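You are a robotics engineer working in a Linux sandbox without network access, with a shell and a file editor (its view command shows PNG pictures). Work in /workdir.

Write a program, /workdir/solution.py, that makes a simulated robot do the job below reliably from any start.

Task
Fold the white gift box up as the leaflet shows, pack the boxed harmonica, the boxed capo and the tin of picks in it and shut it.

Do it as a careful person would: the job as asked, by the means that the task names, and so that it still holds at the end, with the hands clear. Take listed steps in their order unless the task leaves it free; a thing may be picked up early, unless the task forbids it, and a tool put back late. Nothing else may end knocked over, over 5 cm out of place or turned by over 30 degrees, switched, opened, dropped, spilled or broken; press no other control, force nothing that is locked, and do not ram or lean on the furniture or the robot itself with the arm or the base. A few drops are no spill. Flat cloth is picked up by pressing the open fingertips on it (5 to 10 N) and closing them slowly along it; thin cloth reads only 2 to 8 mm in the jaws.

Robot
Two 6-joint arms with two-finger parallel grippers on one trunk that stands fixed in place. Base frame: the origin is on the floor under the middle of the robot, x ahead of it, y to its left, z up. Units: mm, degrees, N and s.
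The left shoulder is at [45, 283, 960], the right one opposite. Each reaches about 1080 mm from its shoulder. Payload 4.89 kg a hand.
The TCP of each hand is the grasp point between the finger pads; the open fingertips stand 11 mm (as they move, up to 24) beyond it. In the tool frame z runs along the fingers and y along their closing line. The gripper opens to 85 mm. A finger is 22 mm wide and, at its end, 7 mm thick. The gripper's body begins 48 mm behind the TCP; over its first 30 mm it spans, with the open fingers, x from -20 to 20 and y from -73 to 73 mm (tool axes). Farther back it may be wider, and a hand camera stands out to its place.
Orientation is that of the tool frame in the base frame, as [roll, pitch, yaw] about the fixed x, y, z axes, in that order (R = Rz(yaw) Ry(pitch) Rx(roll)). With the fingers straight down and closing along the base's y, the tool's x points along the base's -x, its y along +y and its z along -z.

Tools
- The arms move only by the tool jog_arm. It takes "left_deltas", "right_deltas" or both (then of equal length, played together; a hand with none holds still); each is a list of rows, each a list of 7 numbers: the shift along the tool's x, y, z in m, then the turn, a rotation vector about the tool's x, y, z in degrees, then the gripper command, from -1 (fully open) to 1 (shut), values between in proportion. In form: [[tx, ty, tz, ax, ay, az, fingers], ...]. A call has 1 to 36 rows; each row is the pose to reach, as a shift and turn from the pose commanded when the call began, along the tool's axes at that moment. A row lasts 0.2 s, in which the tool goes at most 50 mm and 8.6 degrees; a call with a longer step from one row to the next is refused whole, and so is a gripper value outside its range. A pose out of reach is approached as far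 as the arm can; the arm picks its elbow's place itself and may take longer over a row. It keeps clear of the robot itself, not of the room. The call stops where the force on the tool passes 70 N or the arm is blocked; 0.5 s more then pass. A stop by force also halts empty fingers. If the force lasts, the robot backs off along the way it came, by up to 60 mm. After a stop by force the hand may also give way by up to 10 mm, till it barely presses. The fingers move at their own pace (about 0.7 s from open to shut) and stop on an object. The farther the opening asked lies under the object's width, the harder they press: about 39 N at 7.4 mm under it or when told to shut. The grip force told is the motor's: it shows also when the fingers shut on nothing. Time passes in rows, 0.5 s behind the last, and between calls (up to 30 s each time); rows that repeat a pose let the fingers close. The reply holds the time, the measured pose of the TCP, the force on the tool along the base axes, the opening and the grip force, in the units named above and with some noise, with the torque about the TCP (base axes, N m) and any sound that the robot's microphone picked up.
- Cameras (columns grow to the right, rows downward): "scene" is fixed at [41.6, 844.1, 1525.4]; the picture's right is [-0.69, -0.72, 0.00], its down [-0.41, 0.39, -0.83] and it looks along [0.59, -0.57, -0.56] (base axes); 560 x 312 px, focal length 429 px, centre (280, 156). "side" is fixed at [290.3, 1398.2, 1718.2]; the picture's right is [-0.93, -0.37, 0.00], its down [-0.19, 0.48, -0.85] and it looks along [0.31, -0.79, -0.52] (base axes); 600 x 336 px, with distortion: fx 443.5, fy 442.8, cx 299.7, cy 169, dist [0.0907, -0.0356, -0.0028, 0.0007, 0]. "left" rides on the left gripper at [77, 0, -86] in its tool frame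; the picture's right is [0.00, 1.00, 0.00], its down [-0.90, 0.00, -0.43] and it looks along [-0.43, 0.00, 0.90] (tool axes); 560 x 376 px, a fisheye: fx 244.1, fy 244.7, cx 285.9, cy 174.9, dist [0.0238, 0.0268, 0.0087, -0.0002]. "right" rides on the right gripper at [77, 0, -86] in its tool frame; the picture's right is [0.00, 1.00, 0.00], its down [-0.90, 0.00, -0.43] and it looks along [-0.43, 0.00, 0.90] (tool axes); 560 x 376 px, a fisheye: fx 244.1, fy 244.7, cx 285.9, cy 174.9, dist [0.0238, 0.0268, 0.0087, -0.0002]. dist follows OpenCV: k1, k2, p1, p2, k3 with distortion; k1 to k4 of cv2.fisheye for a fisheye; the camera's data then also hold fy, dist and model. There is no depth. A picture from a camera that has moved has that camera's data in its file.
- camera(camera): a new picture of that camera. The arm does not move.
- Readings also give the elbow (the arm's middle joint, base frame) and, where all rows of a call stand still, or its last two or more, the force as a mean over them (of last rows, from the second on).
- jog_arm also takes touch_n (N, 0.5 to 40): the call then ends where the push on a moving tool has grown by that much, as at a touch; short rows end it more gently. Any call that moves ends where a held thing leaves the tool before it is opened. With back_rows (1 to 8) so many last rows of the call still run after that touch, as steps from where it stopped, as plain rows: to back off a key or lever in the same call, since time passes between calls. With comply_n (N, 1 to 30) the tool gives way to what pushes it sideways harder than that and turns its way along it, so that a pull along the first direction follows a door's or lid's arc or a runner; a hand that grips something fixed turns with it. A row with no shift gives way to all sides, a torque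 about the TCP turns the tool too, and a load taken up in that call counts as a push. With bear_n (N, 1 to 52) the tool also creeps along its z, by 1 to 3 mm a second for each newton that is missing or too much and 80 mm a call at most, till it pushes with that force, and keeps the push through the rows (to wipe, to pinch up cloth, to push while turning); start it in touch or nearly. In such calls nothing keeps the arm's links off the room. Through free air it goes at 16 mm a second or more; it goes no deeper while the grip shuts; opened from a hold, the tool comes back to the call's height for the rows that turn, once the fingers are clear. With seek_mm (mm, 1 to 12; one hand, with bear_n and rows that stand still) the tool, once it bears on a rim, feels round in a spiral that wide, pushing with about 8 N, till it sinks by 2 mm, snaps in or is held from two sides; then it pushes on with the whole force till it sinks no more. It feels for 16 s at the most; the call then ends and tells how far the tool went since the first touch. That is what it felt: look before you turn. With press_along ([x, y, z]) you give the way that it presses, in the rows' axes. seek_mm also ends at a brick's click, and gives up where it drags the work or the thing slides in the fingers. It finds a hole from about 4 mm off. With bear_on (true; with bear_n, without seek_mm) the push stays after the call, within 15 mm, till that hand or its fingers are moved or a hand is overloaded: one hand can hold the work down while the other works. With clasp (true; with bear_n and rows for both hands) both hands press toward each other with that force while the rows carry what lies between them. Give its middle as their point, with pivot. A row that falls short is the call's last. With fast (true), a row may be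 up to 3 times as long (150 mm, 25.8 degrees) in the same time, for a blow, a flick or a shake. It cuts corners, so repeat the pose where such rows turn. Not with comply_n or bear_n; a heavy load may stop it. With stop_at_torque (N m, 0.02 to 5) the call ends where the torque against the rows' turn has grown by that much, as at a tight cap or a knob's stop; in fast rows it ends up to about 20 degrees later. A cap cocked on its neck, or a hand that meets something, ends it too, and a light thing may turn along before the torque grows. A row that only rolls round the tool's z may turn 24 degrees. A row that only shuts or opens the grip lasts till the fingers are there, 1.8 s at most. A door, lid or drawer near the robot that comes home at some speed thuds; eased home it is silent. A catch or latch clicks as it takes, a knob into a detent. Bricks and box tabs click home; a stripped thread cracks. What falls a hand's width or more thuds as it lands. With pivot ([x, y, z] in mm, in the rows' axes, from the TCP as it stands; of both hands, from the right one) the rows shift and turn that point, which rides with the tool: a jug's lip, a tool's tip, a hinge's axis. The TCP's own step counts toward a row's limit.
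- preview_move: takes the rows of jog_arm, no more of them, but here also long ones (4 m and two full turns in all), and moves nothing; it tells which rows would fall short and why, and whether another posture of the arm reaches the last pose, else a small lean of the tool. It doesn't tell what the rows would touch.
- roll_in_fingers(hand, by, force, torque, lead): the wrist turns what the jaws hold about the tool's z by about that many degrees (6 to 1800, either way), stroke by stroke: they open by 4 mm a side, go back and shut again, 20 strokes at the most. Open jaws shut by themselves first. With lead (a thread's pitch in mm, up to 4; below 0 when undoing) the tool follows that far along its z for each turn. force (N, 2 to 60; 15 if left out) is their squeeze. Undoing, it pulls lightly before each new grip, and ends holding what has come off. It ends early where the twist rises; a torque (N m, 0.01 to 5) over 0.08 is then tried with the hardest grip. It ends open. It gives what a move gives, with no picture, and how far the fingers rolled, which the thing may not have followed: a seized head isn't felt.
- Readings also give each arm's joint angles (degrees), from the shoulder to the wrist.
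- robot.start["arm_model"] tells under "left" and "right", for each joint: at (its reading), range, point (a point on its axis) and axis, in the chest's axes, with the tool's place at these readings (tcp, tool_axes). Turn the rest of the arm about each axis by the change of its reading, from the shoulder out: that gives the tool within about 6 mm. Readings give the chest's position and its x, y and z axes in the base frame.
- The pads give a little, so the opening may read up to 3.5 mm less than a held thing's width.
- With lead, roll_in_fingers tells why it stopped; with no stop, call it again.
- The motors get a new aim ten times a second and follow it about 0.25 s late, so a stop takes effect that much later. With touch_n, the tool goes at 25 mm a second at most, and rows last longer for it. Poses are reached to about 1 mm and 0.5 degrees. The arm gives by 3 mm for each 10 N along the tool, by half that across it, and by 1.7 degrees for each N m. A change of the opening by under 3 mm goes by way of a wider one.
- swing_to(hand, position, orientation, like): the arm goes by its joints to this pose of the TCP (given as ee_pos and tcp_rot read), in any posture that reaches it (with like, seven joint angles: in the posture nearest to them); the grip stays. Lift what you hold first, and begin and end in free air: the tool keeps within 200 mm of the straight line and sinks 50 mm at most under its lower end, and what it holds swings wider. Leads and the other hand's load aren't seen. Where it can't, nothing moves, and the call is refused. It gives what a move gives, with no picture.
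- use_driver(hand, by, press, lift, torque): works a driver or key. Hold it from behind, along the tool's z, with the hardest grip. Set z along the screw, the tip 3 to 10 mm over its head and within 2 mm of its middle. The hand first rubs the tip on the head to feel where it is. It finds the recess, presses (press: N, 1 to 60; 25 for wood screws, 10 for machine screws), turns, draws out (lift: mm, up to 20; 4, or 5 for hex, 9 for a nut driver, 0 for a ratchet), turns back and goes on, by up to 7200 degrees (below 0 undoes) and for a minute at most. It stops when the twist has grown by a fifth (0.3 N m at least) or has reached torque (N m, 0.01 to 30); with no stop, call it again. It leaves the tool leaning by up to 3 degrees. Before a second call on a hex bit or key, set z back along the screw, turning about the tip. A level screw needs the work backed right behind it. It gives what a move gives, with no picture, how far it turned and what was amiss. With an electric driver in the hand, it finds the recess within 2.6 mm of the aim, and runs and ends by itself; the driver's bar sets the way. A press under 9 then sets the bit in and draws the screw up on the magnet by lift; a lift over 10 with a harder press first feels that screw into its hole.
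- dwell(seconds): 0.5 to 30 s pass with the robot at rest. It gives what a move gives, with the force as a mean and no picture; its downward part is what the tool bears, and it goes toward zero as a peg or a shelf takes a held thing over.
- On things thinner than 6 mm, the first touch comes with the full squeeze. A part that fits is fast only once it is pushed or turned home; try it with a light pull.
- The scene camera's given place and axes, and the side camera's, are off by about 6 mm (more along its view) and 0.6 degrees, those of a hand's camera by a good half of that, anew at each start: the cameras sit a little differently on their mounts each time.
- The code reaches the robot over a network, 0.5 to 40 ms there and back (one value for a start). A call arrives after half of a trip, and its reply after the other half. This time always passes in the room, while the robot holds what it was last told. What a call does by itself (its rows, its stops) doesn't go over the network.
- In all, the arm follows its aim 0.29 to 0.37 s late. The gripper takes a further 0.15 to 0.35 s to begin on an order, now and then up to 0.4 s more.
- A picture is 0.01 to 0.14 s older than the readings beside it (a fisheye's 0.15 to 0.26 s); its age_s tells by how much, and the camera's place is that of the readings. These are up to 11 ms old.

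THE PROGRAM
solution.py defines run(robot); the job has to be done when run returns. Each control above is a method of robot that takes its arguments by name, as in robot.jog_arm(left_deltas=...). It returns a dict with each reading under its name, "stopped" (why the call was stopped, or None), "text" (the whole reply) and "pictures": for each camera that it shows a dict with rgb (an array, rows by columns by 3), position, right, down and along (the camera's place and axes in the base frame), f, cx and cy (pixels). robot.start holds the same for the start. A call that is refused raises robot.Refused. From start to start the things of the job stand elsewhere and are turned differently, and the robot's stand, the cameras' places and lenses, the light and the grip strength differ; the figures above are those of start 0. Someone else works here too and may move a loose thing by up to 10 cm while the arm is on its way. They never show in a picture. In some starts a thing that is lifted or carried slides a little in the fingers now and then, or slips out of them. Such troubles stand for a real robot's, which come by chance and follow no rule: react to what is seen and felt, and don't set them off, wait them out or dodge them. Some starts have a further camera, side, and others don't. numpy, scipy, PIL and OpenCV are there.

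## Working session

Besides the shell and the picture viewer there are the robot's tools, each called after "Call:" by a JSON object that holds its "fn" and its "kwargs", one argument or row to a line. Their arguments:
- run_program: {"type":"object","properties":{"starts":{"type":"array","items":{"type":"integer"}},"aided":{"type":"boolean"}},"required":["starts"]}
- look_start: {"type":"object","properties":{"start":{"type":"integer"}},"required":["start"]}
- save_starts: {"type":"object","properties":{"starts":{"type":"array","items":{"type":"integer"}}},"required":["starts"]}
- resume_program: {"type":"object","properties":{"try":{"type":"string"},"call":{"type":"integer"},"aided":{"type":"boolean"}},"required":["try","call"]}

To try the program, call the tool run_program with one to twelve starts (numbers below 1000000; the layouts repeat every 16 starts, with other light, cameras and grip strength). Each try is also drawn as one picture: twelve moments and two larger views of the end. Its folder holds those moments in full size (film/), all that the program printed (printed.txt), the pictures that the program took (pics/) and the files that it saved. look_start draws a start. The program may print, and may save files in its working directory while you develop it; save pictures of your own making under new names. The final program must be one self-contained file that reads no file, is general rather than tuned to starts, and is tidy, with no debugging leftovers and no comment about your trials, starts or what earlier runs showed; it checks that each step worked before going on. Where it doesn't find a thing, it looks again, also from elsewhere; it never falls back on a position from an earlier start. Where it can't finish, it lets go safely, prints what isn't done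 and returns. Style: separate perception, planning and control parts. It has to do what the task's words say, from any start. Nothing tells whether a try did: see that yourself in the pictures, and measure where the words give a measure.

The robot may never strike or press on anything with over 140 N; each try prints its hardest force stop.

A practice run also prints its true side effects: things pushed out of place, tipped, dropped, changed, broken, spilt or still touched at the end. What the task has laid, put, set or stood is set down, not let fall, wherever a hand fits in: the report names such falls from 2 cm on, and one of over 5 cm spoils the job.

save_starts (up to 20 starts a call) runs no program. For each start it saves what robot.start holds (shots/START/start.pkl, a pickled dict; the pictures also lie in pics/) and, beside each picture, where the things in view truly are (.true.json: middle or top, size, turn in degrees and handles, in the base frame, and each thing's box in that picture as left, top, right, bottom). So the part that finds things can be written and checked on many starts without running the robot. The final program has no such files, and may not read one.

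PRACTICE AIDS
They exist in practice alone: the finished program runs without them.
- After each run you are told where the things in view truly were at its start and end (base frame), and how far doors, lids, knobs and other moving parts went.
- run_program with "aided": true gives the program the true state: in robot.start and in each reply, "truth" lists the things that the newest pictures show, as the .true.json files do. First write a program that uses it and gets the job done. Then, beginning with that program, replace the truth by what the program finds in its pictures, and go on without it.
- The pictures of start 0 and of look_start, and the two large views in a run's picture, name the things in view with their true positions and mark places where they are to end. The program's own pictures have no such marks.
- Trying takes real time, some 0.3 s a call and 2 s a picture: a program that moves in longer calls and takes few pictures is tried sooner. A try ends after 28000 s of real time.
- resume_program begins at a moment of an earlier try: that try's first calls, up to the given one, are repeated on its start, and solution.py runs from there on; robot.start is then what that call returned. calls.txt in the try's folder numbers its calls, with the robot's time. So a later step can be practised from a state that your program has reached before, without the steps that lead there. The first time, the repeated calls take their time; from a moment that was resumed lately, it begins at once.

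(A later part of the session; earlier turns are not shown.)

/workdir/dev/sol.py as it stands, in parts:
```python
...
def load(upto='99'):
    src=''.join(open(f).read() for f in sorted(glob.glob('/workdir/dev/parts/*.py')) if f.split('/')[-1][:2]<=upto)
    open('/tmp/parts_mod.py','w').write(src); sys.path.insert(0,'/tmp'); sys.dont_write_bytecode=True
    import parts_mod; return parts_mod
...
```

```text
truly, at the end (base frame, mm): white gift box middle [723.0, -81.0, 741.0], turned 0.0 degrees; boxed harmonica middle [694.0, -79.0, 753.0], turned 179.0 degrees; white gift box inside top [723.0, -79.0, 743.0], turned 0.0 degrees; boxed capo middle [747.0, -109.0, 752.0], turned 0.0 degrees; tin of picks middle [744.0, -38.0, 751.0], turned 0.0 degrees; white gift box wall top middle [723.0, -165.0, 795.0], turned to 78.5 degrees (shut 90.0, open 0.0); white gift box front wall middle [723.0, -168.0, 768.0], turned to 89.6 degrees (shut 90.0, open 0.0); white gift box inner wall middle [723.0, -161.0, 770.0], turned to 100.6 degrees (shut 90.0, open 0.0); white gift box left front ear middle [671.0, -164.0, 768.0], turned to 89.6 degrees (shut 90.0, open 0.0); white gift box lid flap middle [723.0, -157.0, 766.0], turned to 88.0 degrees (shut 90.0, open 0.0); white gift box right front ear middle [775.0, -165.0, 768.0], turned to 89.6 degrees (shut 90.0, open 0.0); white gift box lid middle [723.0, -76.0, 791.0], turned to 92.2 degrees (shut 90.0, open 0.0); white gift box left lid wing middle [648.0, -78.0, 771.0], turned to 95.6 degrees (shut 90.0, open 0.0); white gift box right lid wing middle [799.0, -79.0, 771.0], turned to 94.1 degrees (shut 90.0, open 0.0); white gift box left side middle [642.0, -81.0, 768.0], turned to 89.5 degrees (shut 90.0, open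 0.0); white gift box right side middle [805.0, -82.0, 768.0], turned to 89.5 degrees (shut 90.0, open 0.0)
truly, parts that move: white gift box left front ear turns from 90 (shut) to 0 (open) degrees: -0 at the start, -28.4 to 155.1 on the way, 89.6 at the end; white gift box left side turns from 90 (shut) to 0 (open) degrees: -0 at the start, -0 to 146.9 on the way, 89.5 at the end; white gift box front wall turns from 90 (shut) to 0 (open) degrees: -0 at the start, -0.1 to 90.5 on the way, 89.6 at the end; white gift box wall top turns from 90 (shut) to 0 (open) degrees: -0 at the start, -0 to 80.6 on the way, 78.5 at the end; white gift box left lid wing turns from 90 (shut) to 0 (open) degrees: 0 at the start, 0 to 168.1 on the way, 95.6 at the end; white gift box inner wall turns from 90 (shut) to 0 (open) degrees: -0 at the start, -0 to 124.9 on the way, 100.6 at the end; white gift box left back ear turns from 90 (shut) to 0 (open) degrees: 0 at the start, -28.4 to 157.2 on the way, 89.7 at the end; white gift box lid flap turns from 90 (shut) to 0 (open) degrees: -0 at the start, -0 to 136.3 on the way, 88 at the end
The box is folded, packed and shut.

start 57: the program ran to its end; ended at 807 s after 287 calls; force stops 0; side effects: none; picture: runs/074_start57/film.png
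truly, at the start (base frame, mm): white gift box middle [833.0, -132.0, 741.0], turned 30.0 degrees; boxed harmonica middle [859.0, 341.0, 750.0], turned -8.0 degrees; white gift box inside top [832.0, -130.0, 743.0], turned 30.0 degrees; boxed capo middle [858.0, -412.0, 749.0], turned 130.0 degrees; tin of picks middle [937.0, 338.0, 748.0], turned -2.0 degrees; white gift box left front ear middle [795.0, -283.0, 741.0], turned to -0.0 degrees (shut 90.0, open 0.0); white gift box left side middle [739.0, -186.0, 741.0], turned to -0.0 degrees (shut 90.0, open 0.0); white gift box front wall middle [889.0, -230.0, 741.0], turned to -0.0 degrees (shut 90.0, open 0.0); white gift box left back ear middle [683.0, -88.0, 741.0], turned to 0.0 degrees (shut 90.0, open 0.0); white gift box wall top middle [904.0, -256.0, 741.0], turned to -0.0 degrees (shut 90.0, open 0.0); white gift box inner wall middle [919.0, -282.0, 741.0], turned to -0.0 degrees (shut 90.0, open 0.0); white gift box back wall middle [776.0, -34.0, 741.0], turned to -0.0 degrees (shut 90.0, open 0.0)
truly, at the end (base frame, mm): white gift box middle [776.0, -77.0, 741.0], turned -1.0 degrees; boxed harmonica middle [747.0, -76.0, 753.0], turned -4.0 degrees; white gift box inside top [777.0, -75.0, 743.0], turned -1.0 degrees; boxed capo middle [798.0, -104.0, 752.0], turned 179.0 degrees; tin of picks middle [795.0, -30.0, 751.0], turned -91.0 degrees; white gift box wall top middle [775.0, -161.0, 795.0], turned to 78.6 degrees (shut 90.0, open 0.0); white gift box left front ear middle [723.0, -160.0, 768.0], turned to 89.6 degrees (shut 90.0, open 0.0); white gift box front wall middle [775.0, -164.0, 768.0], turned to 89.6 degrees (shut 90.0, open 0.0); white gift box inner wall middle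 [775.0, -157.0, 770.0], turned to 100.5 degrees (shut 90.0, open 0.0); white gift box lid flap middle [775.0, -153.0, 766.0], turned to 87.2 degrees (shut 90.0, open 0.0); white gift box right front ear middle [827.0, -162.0, 768.0], turned to 89.6 degrees (shut 90.0, open 0.0); white gift box lid middle [777.0, -72.0, 791.0], turned to 92.9 degrees (shut 90.0, open 0.0); white gift box left lid wing middle [702.0, -73.0, 771.0], turned to 97.9 degrees (shut 90.0, open 0.0); white gift box left side middle [695.0, -76.0, 768.0], turned to 89.5 degrees (shut 90.0, open 0.0); white gift box right lid wing middle [852.0, -76.0, 771.0], turned to 94.0 degrees (shut 90.0, open 0.0); white gift box right side middle [858.0, -79.0, 768.0], turned to 89.5 degrees (shut 90.0, open 0.0)
truly, parts that move: white gift box left front ear turns from 90 (shut) to 0 (open) degrees: -0 at the start, -37.5 to 155.1 on the way, 89.6 at the end; white gift box left side turns from 90 (shut) to 0 (open) degrees: -0 at the start, -0 to 148.9 on the way, 89.5 at the end; white gift box front wall turns from 90 (shut) to 0 (open) degrees: -0 at the start, -0.1 to 90.5 on the way, 89.6 at the end; white gift box left back ear turns from 90 (shut) to 0 (open) degrees: 0 at the start, -37.4 to 156.9 on the way, 89.6 at the end; white gift box wall top turns from 90 (shut) to 0 (open) degrees: -0 at the start, -0 to 80.7 on the way, 78.6 at the end; white gift box inner wall turns from 90 (shut) to 0 (open) degrees: -0 at the start, -0 to 125.9 on the way, 100.5 at the end; white gift box back wall turns from 90 (shut) to 0 (open) degrees: -0 at the start, -0.2 to 90.5 on the way, 89.3 at the end; white gift box lid flap turns from 90 (shut) to 0 (open) degrees: -0 at the start, -0 to 137.1 on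 the way, 87.2 at the end
The box is folded, packed and shut.

start 58: the program ran to its end; ended at 716 s after 283 calls; force stops 0; side effects: none; picture: runs/074_start58/film.png
truly, at the start (base frame, mm): white gift box middle [753.0, -176.0, 741.0], turned -14.0 degrees; boxed harmonica middle [745.0, 370.0, 750.0], turned 90.0 degrees; white gift box inside top [754.0, -175.0, 743.0], turned -14.0 degrees; boxed capo middle [724.0, -469.0, 749.0], turned -179.0 degrees; tin of picks middle [614.0, 300.0, 748.0], turned 21.0 degrees; white gift box left front ear middle [621.0, -259.0, 741.0], turned to -0.0 degrees (shut 90.0, open 0.0); white gift box left lid wing middle [714.0, 66.0, 741.0], turned to 0.0 degrees (shut 90.0, open 0.0); white gift box left side middle [649.0, -149.0, 741.0], turned to -0.0 degrees (shut 90.0, open 0.0); white gift box front wall middle [725.0, -286.0, 741.0], turned to -0.0 degrees (shut 90.0, open 0.0); white gift box wall top middle [718.0, -315.0, 741.0], turned to -0.0 degrees (shut 90.0, open 0.0); white gift box inner wall middle [711.0, -343.0, 741.0], turned to -0.0 degrees (shut 90.0, open 0.0); white gift box lid flap middle [834.0, 138.0, 741.0], turned to -0.0 degrees (shut 90.0, open 0.0); white gift box left back ear middle [676.0, -40.0, 741.0], turned to 0.0 degrees (shut 90.0, open 0.0); white gift box lid middle [808.0, 38.0, 741.0], turned to 0.0 degrees (shut 90.0, open 0.0); white gift box right front ear middle [830.0, -312.0, 741.0], turned to -0.0 degrees (shut 90.0, open 0.0); white gift box back wall middle [781.0, -66.0, 741.0], turned to -0.0 degrees (shut 90.0, open 0.0)
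truly, at the end (base frame, mm): white gift box middle [673.0, -109.0, 741.0], turned 0.0 degrees; white gift box inside top [673.0, -107.0, 743.0], turned 0.0 degrees; white gift box wall top middle [673.0, -192.0, 795.0], turned to 78.1 degrees (shut 90.0, open 0.0); white gift box front wall middle [673.0, -195.0, 768.0], turned to 89.6 degrees (shut 90.0, open 0.0); white gift box inner wall middle [673.0, -188.0, 770.0], turned to 100.9 degrees (shut 90.0, open 0.0); white gift box lid flap middle [673.0, -185.0, 766.0], turned to 88.2 degrees (shut 90.0, open 0.0); white gift box right front ear middle [725.0, -192.0, 768.0], turned to 89.6 degrees (shut 90.0, open 0.0); white gift box left front ear middle [620.0, -192.0, 768.0], turned to 89.6 degrees (shut 90.0, open 0.0); white gift box lid middle [673.0, -104.0, 791.0], turned to 92.0 degrees (shut 90.0, open 0.0); white gift box right lid wing middle [748.0, -107.0, 771.0], turned to 94.9 degrees (shut 90.0, open 0.0); white gift box left lid wing middle [598.0, -106.0, 771.0], turned to 94.6 degrees (shut 90.0, open 0.0); white gift box right side middle [755.0, -109.0, 768.0], turned to 89.5 degrees (shut 90.0, open 0.0); white gift box left side middle [591.0, -108.0, 768.0], turned to 89.5 degrees (shut 90.0, open 0.0); white gift box back wall middle [674.0, -22.0, 768.0], turned to 90.3 degrees (shut 90.0, open 0.0); white gift box right back ear middle [726.0, -26.0, 768.0], turned to 89.8 degrees (shut 90.0, open 0.0); white gift box left back ear middle [621.0, -25.0, 768.0], turned to 89.8 degrees (shut 90.0, open 0.0)
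truly, parts that move: white gift box left front ear turns from 90 (shut) to 0 (open) degrees: -0 at the start, -47.4 to 157.3 on the way, 89.6 at the end; white gift box left lid wing turns from 90 (shut) to 0 (open) degrees: 0 at the start, 0 to 166.2 on the way, 94.6 at the end; white gift box left side turns from 90 (shut) to 0 (open) degrees: -0 at the start, -0 to 151.4 on the way, 89.5 at the end; white gift box front wall turns from 90 (shut) to 0 (open) degrees: -0 at the start, -0.1 to 90.6 on the way, 89.6 at the end; white gift box wall top turns from 90 (shut) to 0 (open) degrees: -0 at the start, -0 to 80.3 on the way, 78.1 at the end; white gift box inner wall turns from 90 (shut) to 0 (open) degrees: -0 at the start, -0 to 125.2 on the way, 100.9 at the end; white gift box lid flap turns from 90 (shut) to 0 (open) degrees: -0 at the start, -0 to 137.3 on the way, 88.2 at the end; white gift box left back ear turns from 90 (shut) to 0 (open) degrees: 0 at the start, -47.4 to 158.1 on the way, 89.8 at the end
The box is folded, packed and shut.

start 59: the program ran to its end; ended at 739 s after 295 calls; force stops 0; side effects: none; picture: runs/074_start59/film.png
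truly, at the start (base frame, mm): white gift box middle [780.0, -125.0, 741.0], turned 13.0 degrees; boxed harmonica middle [863.0, 390.0, 750.0], turned -107.0 degrees; white gift box inside top [780.0, -124.0, 743.0], turned 13.0 degrees; boxed capo middle [783.0, -374.0, 749.0], turned -16.0 degrees; tin of picks middle [667.0, 381.0, 748.0], turned 171.0 degrees; white gift box left front ear middle [701.0, -260.0, 741.0], turned to -0.0 degrees (shut 90.0, open 0.0); white gift box inner wall middle [820.0, -293.0, 741.0], turned to -0.0 degrees (shut 90.0, open 0.0); white gift box wall top middle [813.0, -265.0, 741.0], turned to -0.0 degrees (shut 90.0, open 0.0); white gift box front wall middle [806.0, -235.0, 741.0], turned to -0.0 degrees (shut 90.0, open 0.0); white gift box lid flap middle [704.0, 190.0, 741.0], turned to -0.0 degrees (shut 90.0, open 0.0); white gift box left side middle [675.0, -151.0, 741.0], turned to -0.0 degrees (shut 90.0, open 0.0); white gift box lid middle [728.0, 90.0, 741.0], turned to 0.0 degrees (shut 90.0, open 0.0); white gift box left lid wing middle [633.0, 70.0, 741.0], turned to 0.0 degrees (shut 90.0, open 0.0); white gift box right front ear middle [911.0, -210.0, 741.0], turned to -0.0 degrees (shut 90.0, open 0.0); white gift box right lid wing middle [822.0, 116.0, 741.0], turned to 0.0 degrees (shut 90.0, open 0.0); white gift box right side middle [885.0, -100.0, 741.0], turned to -0.0 degrees (shut 90.0, open 0.0)
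truly, at the end (base frame, mm): white gift box middle [722.0, -83.0, 741.0], turned -1.0 degrees; boxed harmonica middle [693.0, -83.0, 753.0], turned 176.0 degrees; white gift box inside top [722.0, -82.0, 743.0], turned -1.0 degrees; boxed capo middle [745.0, -110.0, 752.0], turned -1.0 degrees; tin of picks middle [742.0, -42.0, 751.0], turned 89.0 degrees; white gift box wall top middle [720.0, -167.0, 795.0], turned to 78.9 degrees (shut 90.0, open 0.0); white gift box front wall middle [720.0, -170.0, 768.0], turned to 89.6 degrees (shut 90.0, open 0.0); white gift box inner wall middle [720.0, -163.0, 770.0], turned to 100.2 degrees (shut 90.0, open 0.0); white gift box lid flap middle [721.0, -158.0, 771.0], turned to 86.9 degrees (shut 90.0, open 0.0); white gift box right front ear middle [773.0, -168.0, 768.0], turned to 89.6 degrees (shut 90.0, open 0.0); white gift box left front ear middle [668.0, -165.0, 768.0], turned to 89.6 degrees (shut 90.0, open 0.0); white gift box lid middle [723.0, -76.0, 794.0], turned to 92.9 degrees (shut 90.0, open 0.0); white gift box right lid wing middle [798.0, -81.0, 773.0], turned to 94.9 degrees (shut 90.0, open 0.0); white gift box left lid wing middle [647.0, -77.0, 773.0], turned to 94.2 degrees (shut 90.0, open 0.0); white gift box right side middle [804.0, -85.0, 768.0], turned to 89.6 degrees (shut 90.0, open 0.0); white gift box left side middle [641.0, -81.0, 768.0], turned to 89.5 degrees (shut 90.0, open 0.0)
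truly, parts that move: white gift box left front ear turns from 90 (shut) to 0 (open) degrees: -0 at the start, -51.3 to 157.4 on the way, 89.6 at the end; white gift box inner wall turns from 90 (shut) to 0 (open) degrees: -0 at the start, -0 to 125.8 on the way, 100.2 at the end; white gift box wall top turns from 90 (shut) to 0 (open) degrees: -0 at the start, -0 to 80.8 on the way, 78.9 at the end; white gift box front wall turns from 90 (shut) to 0 (open) degrees: -0 at the start, -0.1 to 90.5 on the way, 89.6 at the end; white gift box lid flap turns from 90 (shut) to 0 (open) degrees: -0 at the start, -0 to 139.1 on the way, 86.9 at the end; white gift box left side turns from 90 (shut) to 0 (open) degrees: -0 at the start, -0 to 152.5 on the way, 89.5 at the end; white gift box lid turns from 90 (shut) to 0 (open) degrees: 0 at the start, -0.7 to 93.2 on the way, 92.9 at the end; white gift box left lid wing turns from 90 (shut) to 0 (open) degrees: 0 at the start, 0 to 165.9 on the way, 94.2 at the end
The box is folded, packed and shut.

start 60: the program ran to its end; ended at 758 s after 308 calls; force stops 0; side effects: none; picture: runs/074_start60/film.png
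truly, at the start (base frame, mm): white gift box middle [770.0, -162.0, 741.0], turned 8.0 degrees; boxed harmonica middle [624.0, 323.0, 750.0], turned -177.0 degrees; white gift box inside top [770.0, -160.0, 743.0], turned 8.0 degrees; boxed capo middle [677.0, -499.0, 749.0], turned -8.0 degrees; tin of picks middle [790.0, 259.0, 748.0], turned -103.0 degrees; white gift box left front ear middle [678.0, -288.0, 741.0], turned to -0.0 degrees (shut 90.0, open 0.0); white gift box left lid wing middle [642.0, 48.0, 741.0], turned to 0.0 degrees (shut 90.0, open 0.0); white gift box left side middle [663.0, -176.0, 741.0], turned to -0.0 degrees (shut 90.0, open 0.0); white gift box lid flap middle [725.0, 160.0, 741.0], turned to -0.0 degrees (shut 90.0, open 0.0); white gift box lid middle [739.0, 58.0, 741.0], turned to 0.0 degrees (shut 90.0, open 0.0); white gift box front wall middle [785.0, -274.0, 741.0], turned to -0.0 degrees (shut 90.0, open 0.0); white gift box wall top middle [789.0, -303.0, 741.0], turned to -0.0 degrees (shut 90.0, open 0.0); white gift box inner wall middle [793.0, -332.0, 741.0], turned to -0.0 degrees (shut 90.0, open 0.0); white gift box left back ear middle [647.0, -65.0, 741.0], turned to 0.0 degrees (shut 90.0, open 0.0); white gift box back wall middle [754.0, -49.0, 741.0], turned to -0.0 degrees (shut 90.0, open 0.0); white gift box right lid wing middle [836.0, 74.0, 741.0], turned to 0.0 degrees (shut 90.0, open 0.0)
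truly, at the end (base frame, mm): white gift box middle [676.0, -80.0, 741.0], turned 0.0 degrees; boxed harmonica middle [648.0, -80.0, 753.0], turned 178.0 degrees; white gift box inside top [676.0, -79.0, 743.0], turned 0.0 degrees; boxed capo middle [700.0, -108.0, 752.0], turned 0.0 degrees; tin of picks middle [697.0, -37.0, 751.0], turned -90.0 degrees; white gift box wall top middle [676.0, -164.0, 795.0], turned to 78.8 degrees (shut 90.0, open 0.0); white gift box front wall middle [676.0, -167.0, 768.0], turned to 89.6 degrees (shut 90.0, open 0.0); white gift box inner wall middle [676.0, -160.0, 770.0], turned to 100.3 degrees (shut 90.0, open 0.0); white gift box lid flap middle [676.0, -157.0, 766.0], turned to 88.3 degrees (shut 90.0, open 0.0); white gift box right front ear middle [728.0, -164.0, 768.0], turned to 89.6 degrees (shut 90.0, open 0.0); white gift box left front ear middle [623.0, -163.0, 768.0], turned to 89.6 degrees (shut 90.0, open 0.0); white gift box lid middle [676.0, -76.0, 791.0], turned to 92.0 degrees (shut 90.0, open 0.0); white gift box right lid wing middle [751.0, -78.0, 771.0], turned to 96.6 degrees (shut 90.0, open 0.0); white gift box left lid wing middle [601.0, -78.0, 771.0], turned to 94.8 degrees (shut 90.0, open 0.0); white gift box right side middle [758.0, -81.0, 768.0], turned to 89.5 degrees (shut 90.0, open 0.0); white gift box left side middle [594.0, -80.0, 768.0], turned to 89.5 degrees (shut 90.0, open 0.0)
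truly, parts that move: white gift box left front ear turns from 90 (shut) to 0 (open) degrees: -0 at the start, -30.5 to 155 on the way, 89.6 at the end; white gift box left lid wing turns from 90 (shut) to 0 (open) degrees: 0 at the start, 0 to 166.5 on the way, 94.8 at the end; white gift box left side turns from 90 (shut) to 0 (open) degrees: -0 at the start, -0 to 147.3 on the way, 89.5 at the end; white gift box lid flap turns from 90 (shut) to 0 (open) degrees: -0 at the start, -0 to 135.7 on the way, 88.3 at the end; white gift box lid turns from 90 (shut) to 0 (open) degrees: 0 at the start, -0.7 to 92 on the way, 92 at the end; white gift box front wall turns from 90 (shut) to 0 (open) degrees: -0 at the start, -0.1 to 90.5 on the way, 89.6 at the end; white gift box wall top turns from 90 (shut) to 0 (open) degrees: -0 at the start, -0 to 80.8 on the way, 78.8 at the end; white gift box inner wall turns from 90 (shut) to 0 (open) degrees: -0 at the start, -0 to 124 on the way, 100.3 at the end
The box is folded, packed and shut.

start 61: the program ran to its end; ended at 742 s after 291 calls; force stops 0; side effects: none; picture: runs/074_start61/film.png
truly, at the start (base frame, mm): white gift box middle [717.0, -162.0, 741.0], turned -29.0 degrees; boxed harmonica middle [722.0, 424.0, 750.0], turned -171.0 degrees; white gift box inside top [717.0, -161.0, 743.0], turned -29.0 degrees; boxed capo middle [640.0, -417.0, 749.0], turned 122.0 degrees; tin of picks middle [854.0, 262.0, 748.0], turned -85.0 degrees; white gift box left front ear middle [568.0, -209.0, 741.0], turned to -0.0 degrees (shut 90.0, open 0.0); white gift box inner wall middle [634.0, -314.0, 741.0], turned to -0.0 degrees (shut 90.0, open 0.0); white gift box wall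 top middle [648.0, -288.0, 741.0], turned to -0.0 degrees (shut 90.0, open 0.0); white gift box front wall middle [662.0, -262.0, 741.0], turned to -0.0 degrees (shut 90.0, open 0.0); white gift box left side middle [622.0, -110.0, 741.0], turned to -0.0 degrees (shut 90.0, open 0.0); white gift box right front ear middle [757.0, -313.0, 741.0], turned to -0.0 degrees (shut 90.0, open 0.0); white gift box left lid wing middle [739.0, 82.0, 741.0], turned to 0.0 degrees (shut 90.0, open 0.0); white gift box right side middle [811.0, -214.0, 741.0], turned to -0.0 degrees (shut 90.0, open 0.0); white gift box left back ear middle [676.0, -12.0, 741.0], turned to 0.0 degrees (shut 90.0, open 0.0); white gift box back wall middle [771.0, -63.0, 741.0], turned to -0.0 degrees (shut 90.0, open 0.0); white gift box lid flap middle [872.0, 123.0, 741.0], turned to -0.0 degrees (shut 90.0, open 0.0)
truly, at the end (base frame, mm): white gift box middle [679.0, -123.0, 741.0], turned -1.0 degrees; boxed harmonica middle [651.0, -120.0, 753.0], turned 177.0 degrees; white gift box inside top [679.0, -121.0, 743.0], turned -1.0 degrees; boxed capo middle [703.0, -150.0, 752.0], turned 180.0 degrees; tin of picks middle [698.0, -78.0, 751.0], turned 180.0 degrees; white gift box wall top middle [678.0, -206.0, 795.0], turned to 79.3 degrees (shut 90.0, open 0.0); white gift box inner wall middle [678.0, -203.0, 770.0], turned to 99.8 degrees (shut 90.0, open 0.0); white gift box front wall middle [678.0, -210.0, 768.0], turned to 89.6 degrees (shut 90.0, open 0.0); white gift box lid flap middle [678.0, -199.0, 766.0], turned to 86.9 degrees (shut 90.0, open 0.0); white gift box right front ear middle [730.0, -207.0, 768.0], turned to 89.6 degrees (shut 90.0, open 0.0); white gift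 box lid middle [679.0, -117.0, 791.0], turned to 93.1 degrees (shut 90.0, open 0.0); white gift box left lid wing middle [604.0, -119.0, 771.0], turned to 95.9 degrees (shut 90.0, open 0.0); white gift box right lid wing middle [754.0, -121.0, 771.0], turned to 94.6 degrees (shut 90.0, open 0.0); white gift box left side middle [597.0, -122.0, 768.0], turned to 89.5 degrees (shut 90.0, open 0.0); white gift box right side middle [760.0, -124.0, 768.0], turned to 89.5 degrees (shut 90.0, open 0.0); white gift box back wall middle [679.0, -36.0, 768.0], turned to 89.2 degrees (shut 90.0, open 0.0)
truly, parts that move: white gift box left front ear turns from 90 (shut) to 0 (open) degrees: -0 at the start, -33.5 to 157.1 on the way, 89.6 at the end; white gift box inner wall turns from 90 (shut) to 0 (open) degrees: -0 at the start, -0 to 118.3 on the way, 99.8 at the end; white gift box wall top turns from 90 (shut) to 0 (open) degrees: -0 at the start, -0 to 81.2 on the way, 79.3 at the end; white gift box front wall turns from 90 (shut) to 0 (open) degrees: -0 at the start, -0.1 to 90.5 on the way, 89.6 at the end; white gift box left side turns from 90 (shut) to 0 (open) degrees: -0 at the start, -0 to 148 on the way, 89.5 at the end; white gift box right front ear turns from 90 (shut) to 0 (open) degrees: -0 at the start, -27.9 to 155.2 on the way, 89.6 at the end; white gift box left lid wing turns from 90 (shut) to 0 (open) degrees: 0 at the start, 0 to 168.8 on the way, 95.9 at the end; white gift box right side turns from 90 (shut) to 0 (open) degrees: -0 at the start, -0 to 146.6 on the way, 89.5 at the end
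The box is folded, packed and shut.

start 62: the program ran to its end; ended at 819 s after 297 calls; force stops 0; side effects: none; picture: runs/074_start62/film.png
truly, at the start (base frame, mm): white gift box middle [800.0, -102.0, 741.0], turned 16.0 degrees; boxed harmonica middle [987.0, 381.0, 750.0], turned 101.0 degrees; white gift box inside top [799.0, -100.0, 743.0], turned 16.0 degrees; boxed capo middle [697.0, -381.0, 749.0], turned -71.0 degrees; tin of picks middle [855.0, 390.0, 748.0], turned 78.0 degrees; white gift box left front ear middle [727.0, -240.0, 741.0], turned to -0.0 degrees (shut 90.0, open 0.0); white gift box left side middle [696.0, -132.0, 741.0], turned to -0.0 degrees (shut 90.0, open 0.0); white gift box front wall middle [831.0, -211.0, 741.0], turned to -0.0 degrees (shut 90.0, open 0.0); white gift box wall top middle [839.0, -240.0, 741.0], turned to -0.0 degrees (shut 90.0, open 0.0); white gift box inner wall middle [847.0, -268.0, 741.0], turned to -0.0 degrees (shut 90.0, open 0.0); white gift box left back ear middle [665.0, -23.0, 741.0], turned to 0.0 degrees (shut 90.0, open 0.0); white gift box back wall middle [769.0, 7.0, 741.0], turned to -0.0 degrees (shut 90.0, open 0.0); white gift box right front ear middle [934.0, -181.0, 741.0], turned to -0.0 degrees (shut 90.0, open 0.0); white gift box right side middle [904.0, -73.0, 741.0], turned to -0.0 degrees (shut 90.0, open 0.0)
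truly, at the end (base frame, mm): white gift box middle [733.0, -82.0, 741.0], turned 0.0 degrees; boxed harmonica middle [703.0, -78.0, 753.0], turned 0.0 degrees; white gift box inside top [732.0, -80.0, 743.0], turned 0.0 degrees; boxed capo middle [757.0, -108.0, 752.0], turned 1.0 degrees; tin of picks middle [751.0, -36.0, 751.0], turned 90.0 degrees; white gift box wall top middle [733.0, -165.0, 795.0], turned to 80.4 degrees (shut 90.0, open 0.0); white gift box front wall middle [733.0, -168.0, 768.0], turned to 89.5 degrees (shut 90.0, open 0.0); white gift box inner wall middle [733.0, -161.0, 769.0], turned to 98.7 degrees (shut 90.0, open 0.0); white gift box left front ear middle [680.0, -165.0, 768.0], turned to 89.6 degrees (shut 90.0, open 0.0); white gift box lid flap middle [733.0, -157.0, 766.0], turned to 86.9 degrees (shut 90.0, open 0.0); white gift box right front ear middle [785.0, -165.0, 768.0], turned to 89.6 degrees (shut 90.0, open 0.0); white gift box lid middle [732.0, -76.0, 791.0], turned to 93.2 degrees (shut 90.0, open 0.0); white gift box left lid wing middle [657.0, -79.0, 771.0], turned to 94.1 degrees (shut 90.0, open 0.0); white gift box left side middle [651.0, -82.0, 768.0], turned to 89.5 degrees (shut 90.0, open 0.0); white gift box right lid wing middle [808.0, -78.0, 771.0], turned to 93.9 degrees (shut 90.0, open 0.0); white gift box right side middle [814.0, -81.0, 768.0], turned to 89.5 degrees (shut 90.0, open 0.0)
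truly, parts that move: white gift box left front ear turns from 90 (shut) to 0 (open) degrees: -0 at the start, -49.6 to 155.1 on the way, 89.6 at the end; white gift box left side turns from 90 (shut) to 0 (open) degrees: -0 at the start, -0 to 152.1 on the way, 89.5 at the end; white gift box front wall turns from 90 (shut) to 0 (open) degrees: -0 at the start, -0.1 to 90.5 on the way, 89.5 at the end; white gift box wall top turns from 90 (shut) to 0 (open) degrees: -0 at the start, -0 to 82.6 on the way, 80.4 at the end; white gift box inner wall turns from 90 (shut) to 0 (open) degrees: -0 at the start, -0 to 125.3 on the way, 98.7 at the end; white gift box left back ear turns from 90 (shut) to 0 (open) degrees: 0 at the start, -49.6 to 158.1 on the way, 89.6 at the end; white gift box back wall turns from 90 (shut) to 0 (open) degrees: -0 at the start, -0.2 to 90.5 on the way, 89.1 at the end; white gift box right front ear turns from 90 (shut) to 0 (open) degrees: -0 at the start, -23.6 to 154.6 on the way, 89.6 at the end
The box is folded, packed and shut.
```

```bash
cd /workdir; cmp solution.py runs/074_start58/solution.py && cmp solution.py dev/final_v3.py && echo same; ls runs/074_start58 runs/074_start58/film; ls runs/074_start58/pics | tail -12; for d in runs/074_*; do echo $d $(cat $d/printed.txt); done; grep -nE "open\(|pickle|import os|truth|\.json|print\(" solution.py
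```

```text
same
runs/074_start58:
calls.txt
film
film.png
pics
printed.txt
solution.py

runs/074_start58/film:
00_0s.png
01_25s.png
02_49s.png
03_75s.png
04_146s.png
05_228s.png
06_270s.png
07_333s.png
08_396s.png
09_492s.png
10_580s.png
11_716s.png
283_right.json
283_right.png
284_right.json
284_right.png
286_left.json
286_left.png
287_right.json
287_right.png
318_left.json
318_left.png
319_right.json
319_right.png
runs/074_start51 The box is folded, packed and shut.
runs/074_start52 The box is folded, packed and shut.
runs/074_start53 The box is folded, packed and shut.
runs/074_start54 The box is folded, packed and shut.
runs/074_start55 The box is folded, packed and shut.
runs/074_start56 The box is folded, packed and shut.
runs/074_start57 The box is folded, packed and shut.
runs/074_start58 The box is folded, packed and shut.
runs/074_start59 The box is folded, packed and shut.
runs/074_start60 The box is folded, packed and shut.
runs/074_start61 The box is folded, packed and shut.
runs/074_start62 The box is folded, packed and shut.
812:def footprint(sighting, beside, ahead):
833:    return [item for item, place in places.items() if in_the_way(footprint(place, 8, 8), start, end).any()]
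851:        if (room(footprint(aside, 20, 8)).min() > 4 and not in_the_way(footprint(aside, 18, 18), start, end).any()
1742:            print(f"Stopped: {trouble}. Not done: {', '.join(name for name, _ in STEPS[index:])}.")
1745:        print("The box is folded, packed and shut.")
```

View /workdir/runs/074_start58/film.png

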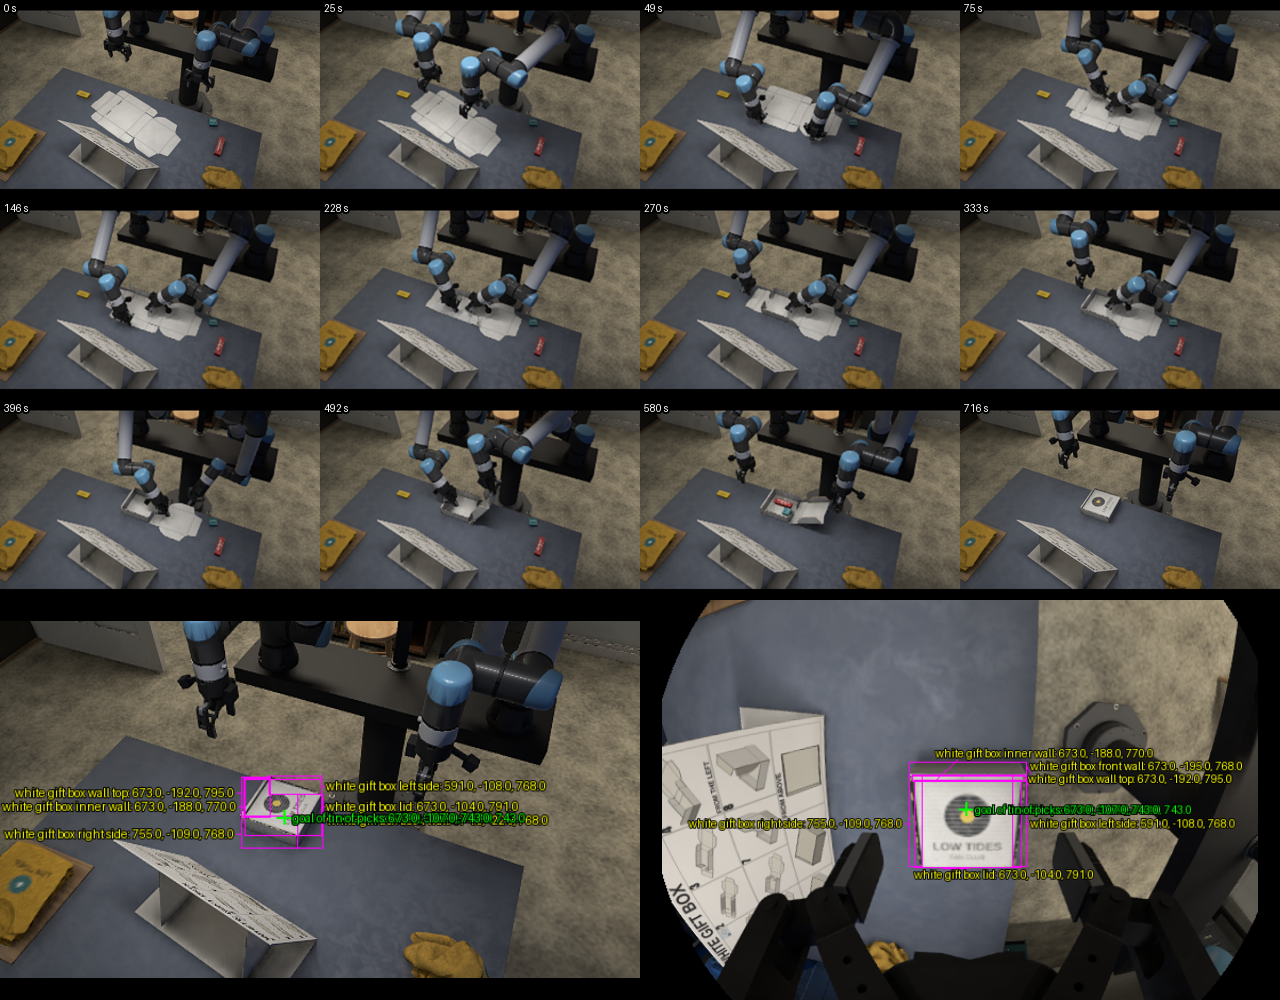

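View /workdir/runs/074_start59/film.png

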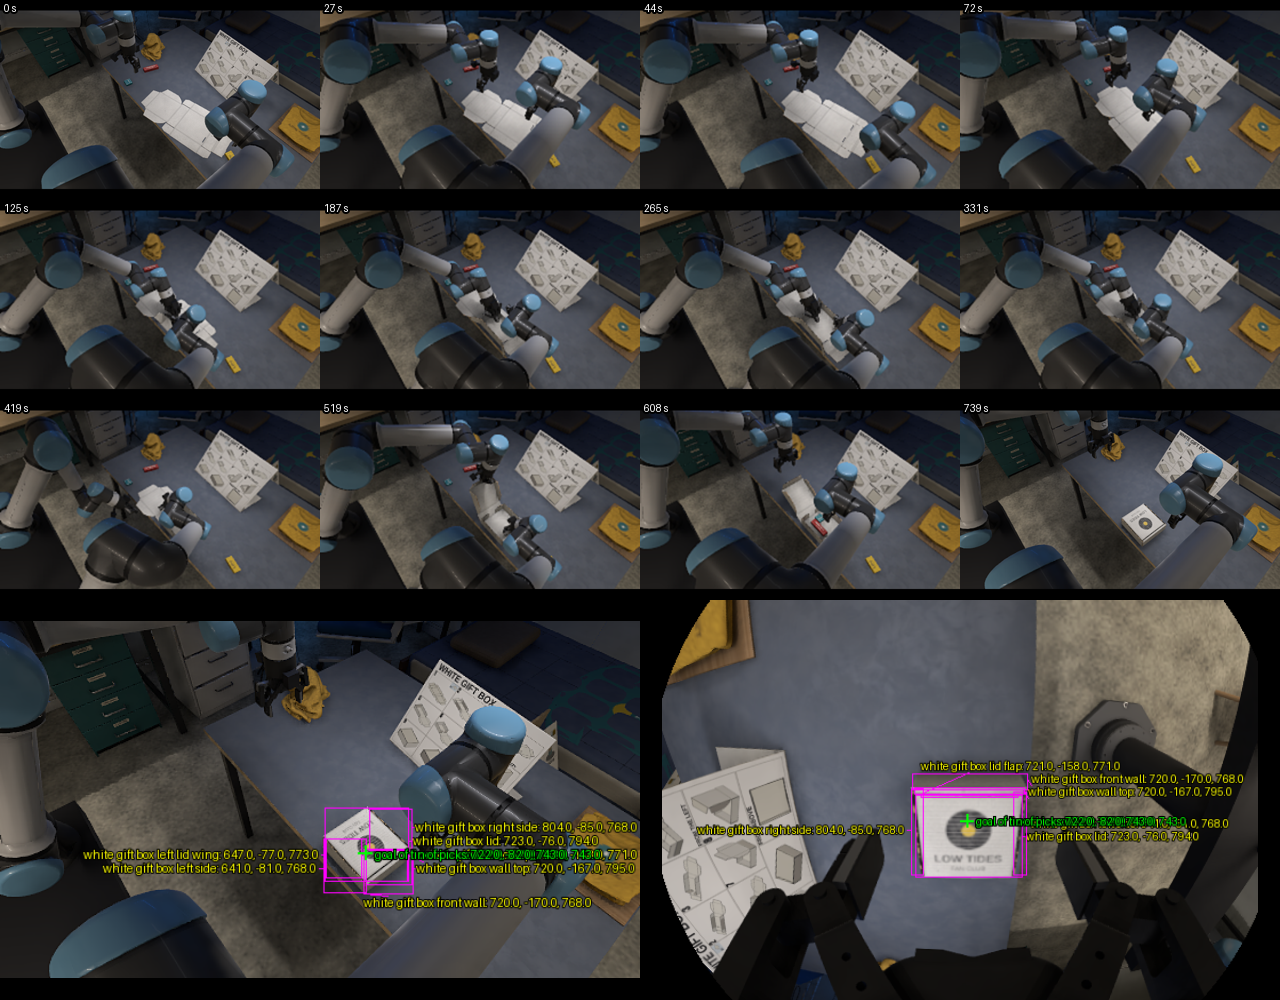

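```bash
cd /workdir && python3 - <<'E'
import glob,os,json,re
import numpy as np
from PIL import Image,ImageDraw
sheet=Image.new('RGB',(4*380,3*290))
for k,d in enumerate(sorted(glob.glob('runs/074_*'))):
    pics=sorted(glob.glob(d+'/pics/*.png'),key=lambda p:int(os.path.basename(p).split('_')[0]))
    seq=[]
    for p in pics:
        j=json.load(open(p[:-4]+'.json')); seq.append((p,os.path.basename(p)[:-4],np.round(j['position']).astype(int)))
    low=[(n,q.tolist()) for p,n,q in seq if q[2]<905 and not n.startswith('000')]
    print(d[-7:],len(pics),'pictures; close-ups over items:',[n for n,_ in low])
    # last right-hand picture before the final look
    r=[p for p,n,q in seq if n.endswith('right')][-2]
    im=Image.open(r).convert('RGB').crop((90,10,470,300)); ImageDraw.Draw(im).text((4,4),d[-7:]+' '+os.path.basename(r),fill='yellow')
    sheet.paste(im,(380*(k%4),290*(k//4)))
sheet.save('dev/packed_074.png')
E
```

```text
start51 56 pictures; close-ups over items: ['027_left', '252_left', '270_left', '287_right']
start52 51 pictures; close-ups over items: ['232_left', '250_left', '267_right']
start53 57 pictures; close-ups over items: ['029_left', '258_left', '276_left', '293_right']
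start54 52 pictures; close-ups over items: ['265_left', '283_left', '300_right']
start55 56 pictures; close-ups over items: ['235_left', '254_left', '266_left', '285_right']
start56 58 pictures; close-ups over items: ['027_right', '252_left', '270_left', '274_left', '291_right']
start57 52 pictures; close-ups over items: ['244_left', '261_left', '278_right']
start58 53 pictures; close-ups over items: ['234_left', '252_left', '269_right', '273_right']
start59 56 pictures; close-ups over items: ['029_right', '252_left', '270_left', '287_right']
start60 59 pictures; close-ups over items: ['027_left', '041_left', '268_left', '285_left', '302_right']
start61 53 pictures; close-ups over items: ['246_left', '264_left', '280_right']
start62 54 pictures; close-ups over items: ['251_left', '269_left', '288_right']
```

View /workdir/dev/packed_074.png

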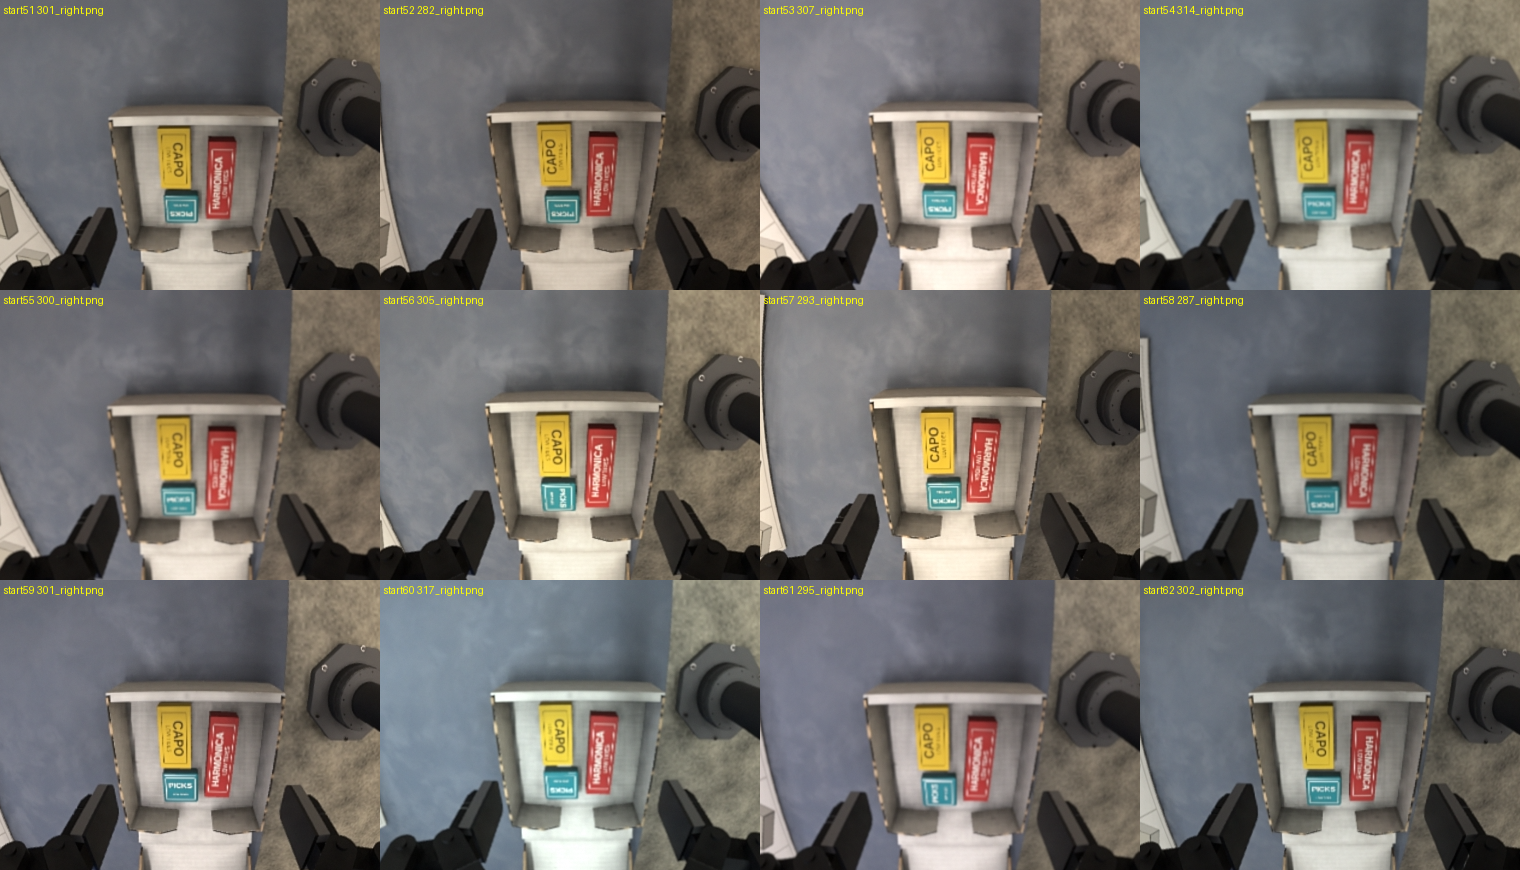

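```bash
cd /workdir && python3 - <<'E'
import glob,os,json
import numpy as np
from PIL import Image,ImageDraw
rows=[('55',250,268),('56',266,276),('58',265,275)]
sheet=Image.new('RGB',(5*336,3*226))
for r,(s,a,b) in enumerate(rows):
    d='runs/074_start'+s
    pics=[p for p in sorted(glob.glob(d+'/pics/*.png')) if a<=int(os.path.basename(p).split('_')[0])<=b]
    for c,p in enumerate(pics[:5]):
        j=json.load(open(p[:-4]+'.json')); print(s,os.path.basename(p),np.round(j['position']))
        im=Image.open(p).convert('RGB').resize((336,226)); ImageDraw.Draw(im).text((4,4),s+' '+os.path.basename(p),fill='yellow'); sheet.paste(im,(336*c,226*r))
sheet.save('dev/retries_074.png')
E
sed -n 218,245p runs/074_start55/calls.txt | tr '\n' ';'
```

```text
55 251_left.png [727. 487. 960.]
55 254_left.png [711. 528. 897.]
55 262_left.png [ 598.  420. 1052.]
55 264_left.png [715. 446. 959.]
55 266_left.png [704. 487. 898.]
56 268_left.png [774. 436. 962.]
56 270_left.png [730. 440. 897.]
56 272_left.png [832. 472. 959.]
56 274_left.png [783. 452. 895.]
58 265_right.png [ 673. -248. 1011.]
58 267_right.png [ 725. -502.  959.]
58 269_right.png [ 727. -546.  892.]
58 271_right.png [ 781. -508.  961.]
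58 273_right.png [ 791. -557.  894.]
218 569.9 s jog_arm;219 569.9 s camera;220 572.5 s jog_arm;221 574.2 s jog_arm;222 576.3 s jog_arm;223 578.3 s jog_arm;224 580.0 s jog_arm;225 581.7 s jog_arm;226 585.2 s jog_arm;227 585.2 s camera;228 588.8 s jog_arm;229 588.8 s camera;230 590.7 s jog_arm;231 590.7 s camera;232 593.4 s jog_arm;233 594.9 s jog_arm;234 597.0 s jog_arm;235 597.0 s camera;236 597.0 s camera;237 602.0 s jog_arm;238 605.6 s jog_arm;239 607.1 s jog_arm;240 608.2 s jog_arm;241 612.1 s jog_arm;242 614.2 s jog_arm;243 614.2 s camera;244 614.2 s camera;245 614.5 s camera;
```

View /workdir/dev/retries_074.png

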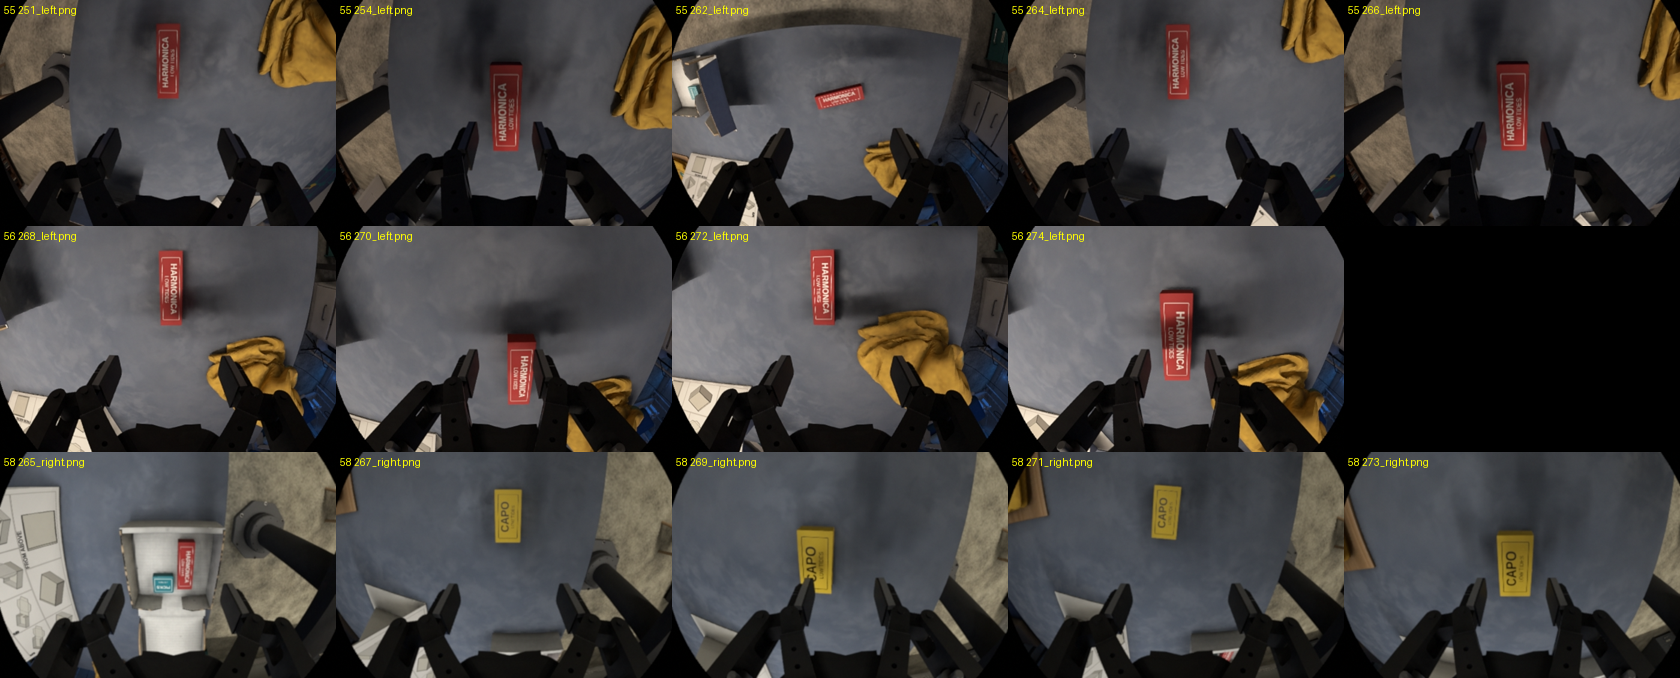

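```bash
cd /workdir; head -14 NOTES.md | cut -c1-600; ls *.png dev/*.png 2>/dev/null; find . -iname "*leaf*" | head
```

```text
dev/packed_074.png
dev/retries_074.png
```

```bash
cd /workdir && ls runs | head -12 | tr '\n' ' '; echo; ls runs/001*/ runs/001*/pics runs/002*/pics runs/003*/pics 2>/dev/null | head -70 | tr '\n' ' '; find /tmp -maxdepth 1 -name "*.png" | head -40 | tr '\n' ' '
```

```text
002_start3 003_start3 004_start3 005_start3 006_start3 007_start3 008_start3 009_start3 010_start3 011_start3 012_start3 013_start3 
runs/002_start3/pics: 000_left.json 000_left.png 000_right.json 000_right.png 000_scene.json 000_scene.png 000_side.json 000_side.png 004_right.json 004_right.png 006_right.json 006_right.png 008_right.json 008_right.png 010_right.json 010_right.png 013_right.json 013_right.png 015_right.json 015_right.png 017_right.json 017_right.png 019_right.json 019_right.png 022_right.json 022_right.png 024_right.json 024_right.png 026_right.json 026_right.png 028_right.json 028_right.png 032_right.json 032_right.png 034_right.json 034_right.png 036_right.json 036_right.png 039_right.json 039_right.png  runs/003_start3/pics: 000_left.json 000_left.png 000_right.json 000_right.png 000_scene.json 000_scene.png 000_side.json 000_side.png 021_scene.json 021_scene.png 022_side.json 022_side.png 031_scene.json 031_scene.png 032_side.json 032_side.png /tmp/s39.png 
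```

```bash
cd /workdir && python3 - <<'E'
import glob
from PIL import Image,ImageDraw
ps=[p for p in sorted(glob.glob('runs/002_start3/pics/*_right.png')) if '/000_' not in p]
sheet=Image.new('RGB',(4*400,4*269))
for k,p in enumerate(ps[:16]):
    im=Image.open(p).convert('RGB').resize((400,269),Image.LANCZOS); ImageDraw.Draw(im).text((4,4),p[-13:],fill='red'); sheet.paste(im,(400*(k%4),269*(k//4)))
sheet.save('dev/leaflet_views.png')
E
```

```text
(no output)
```

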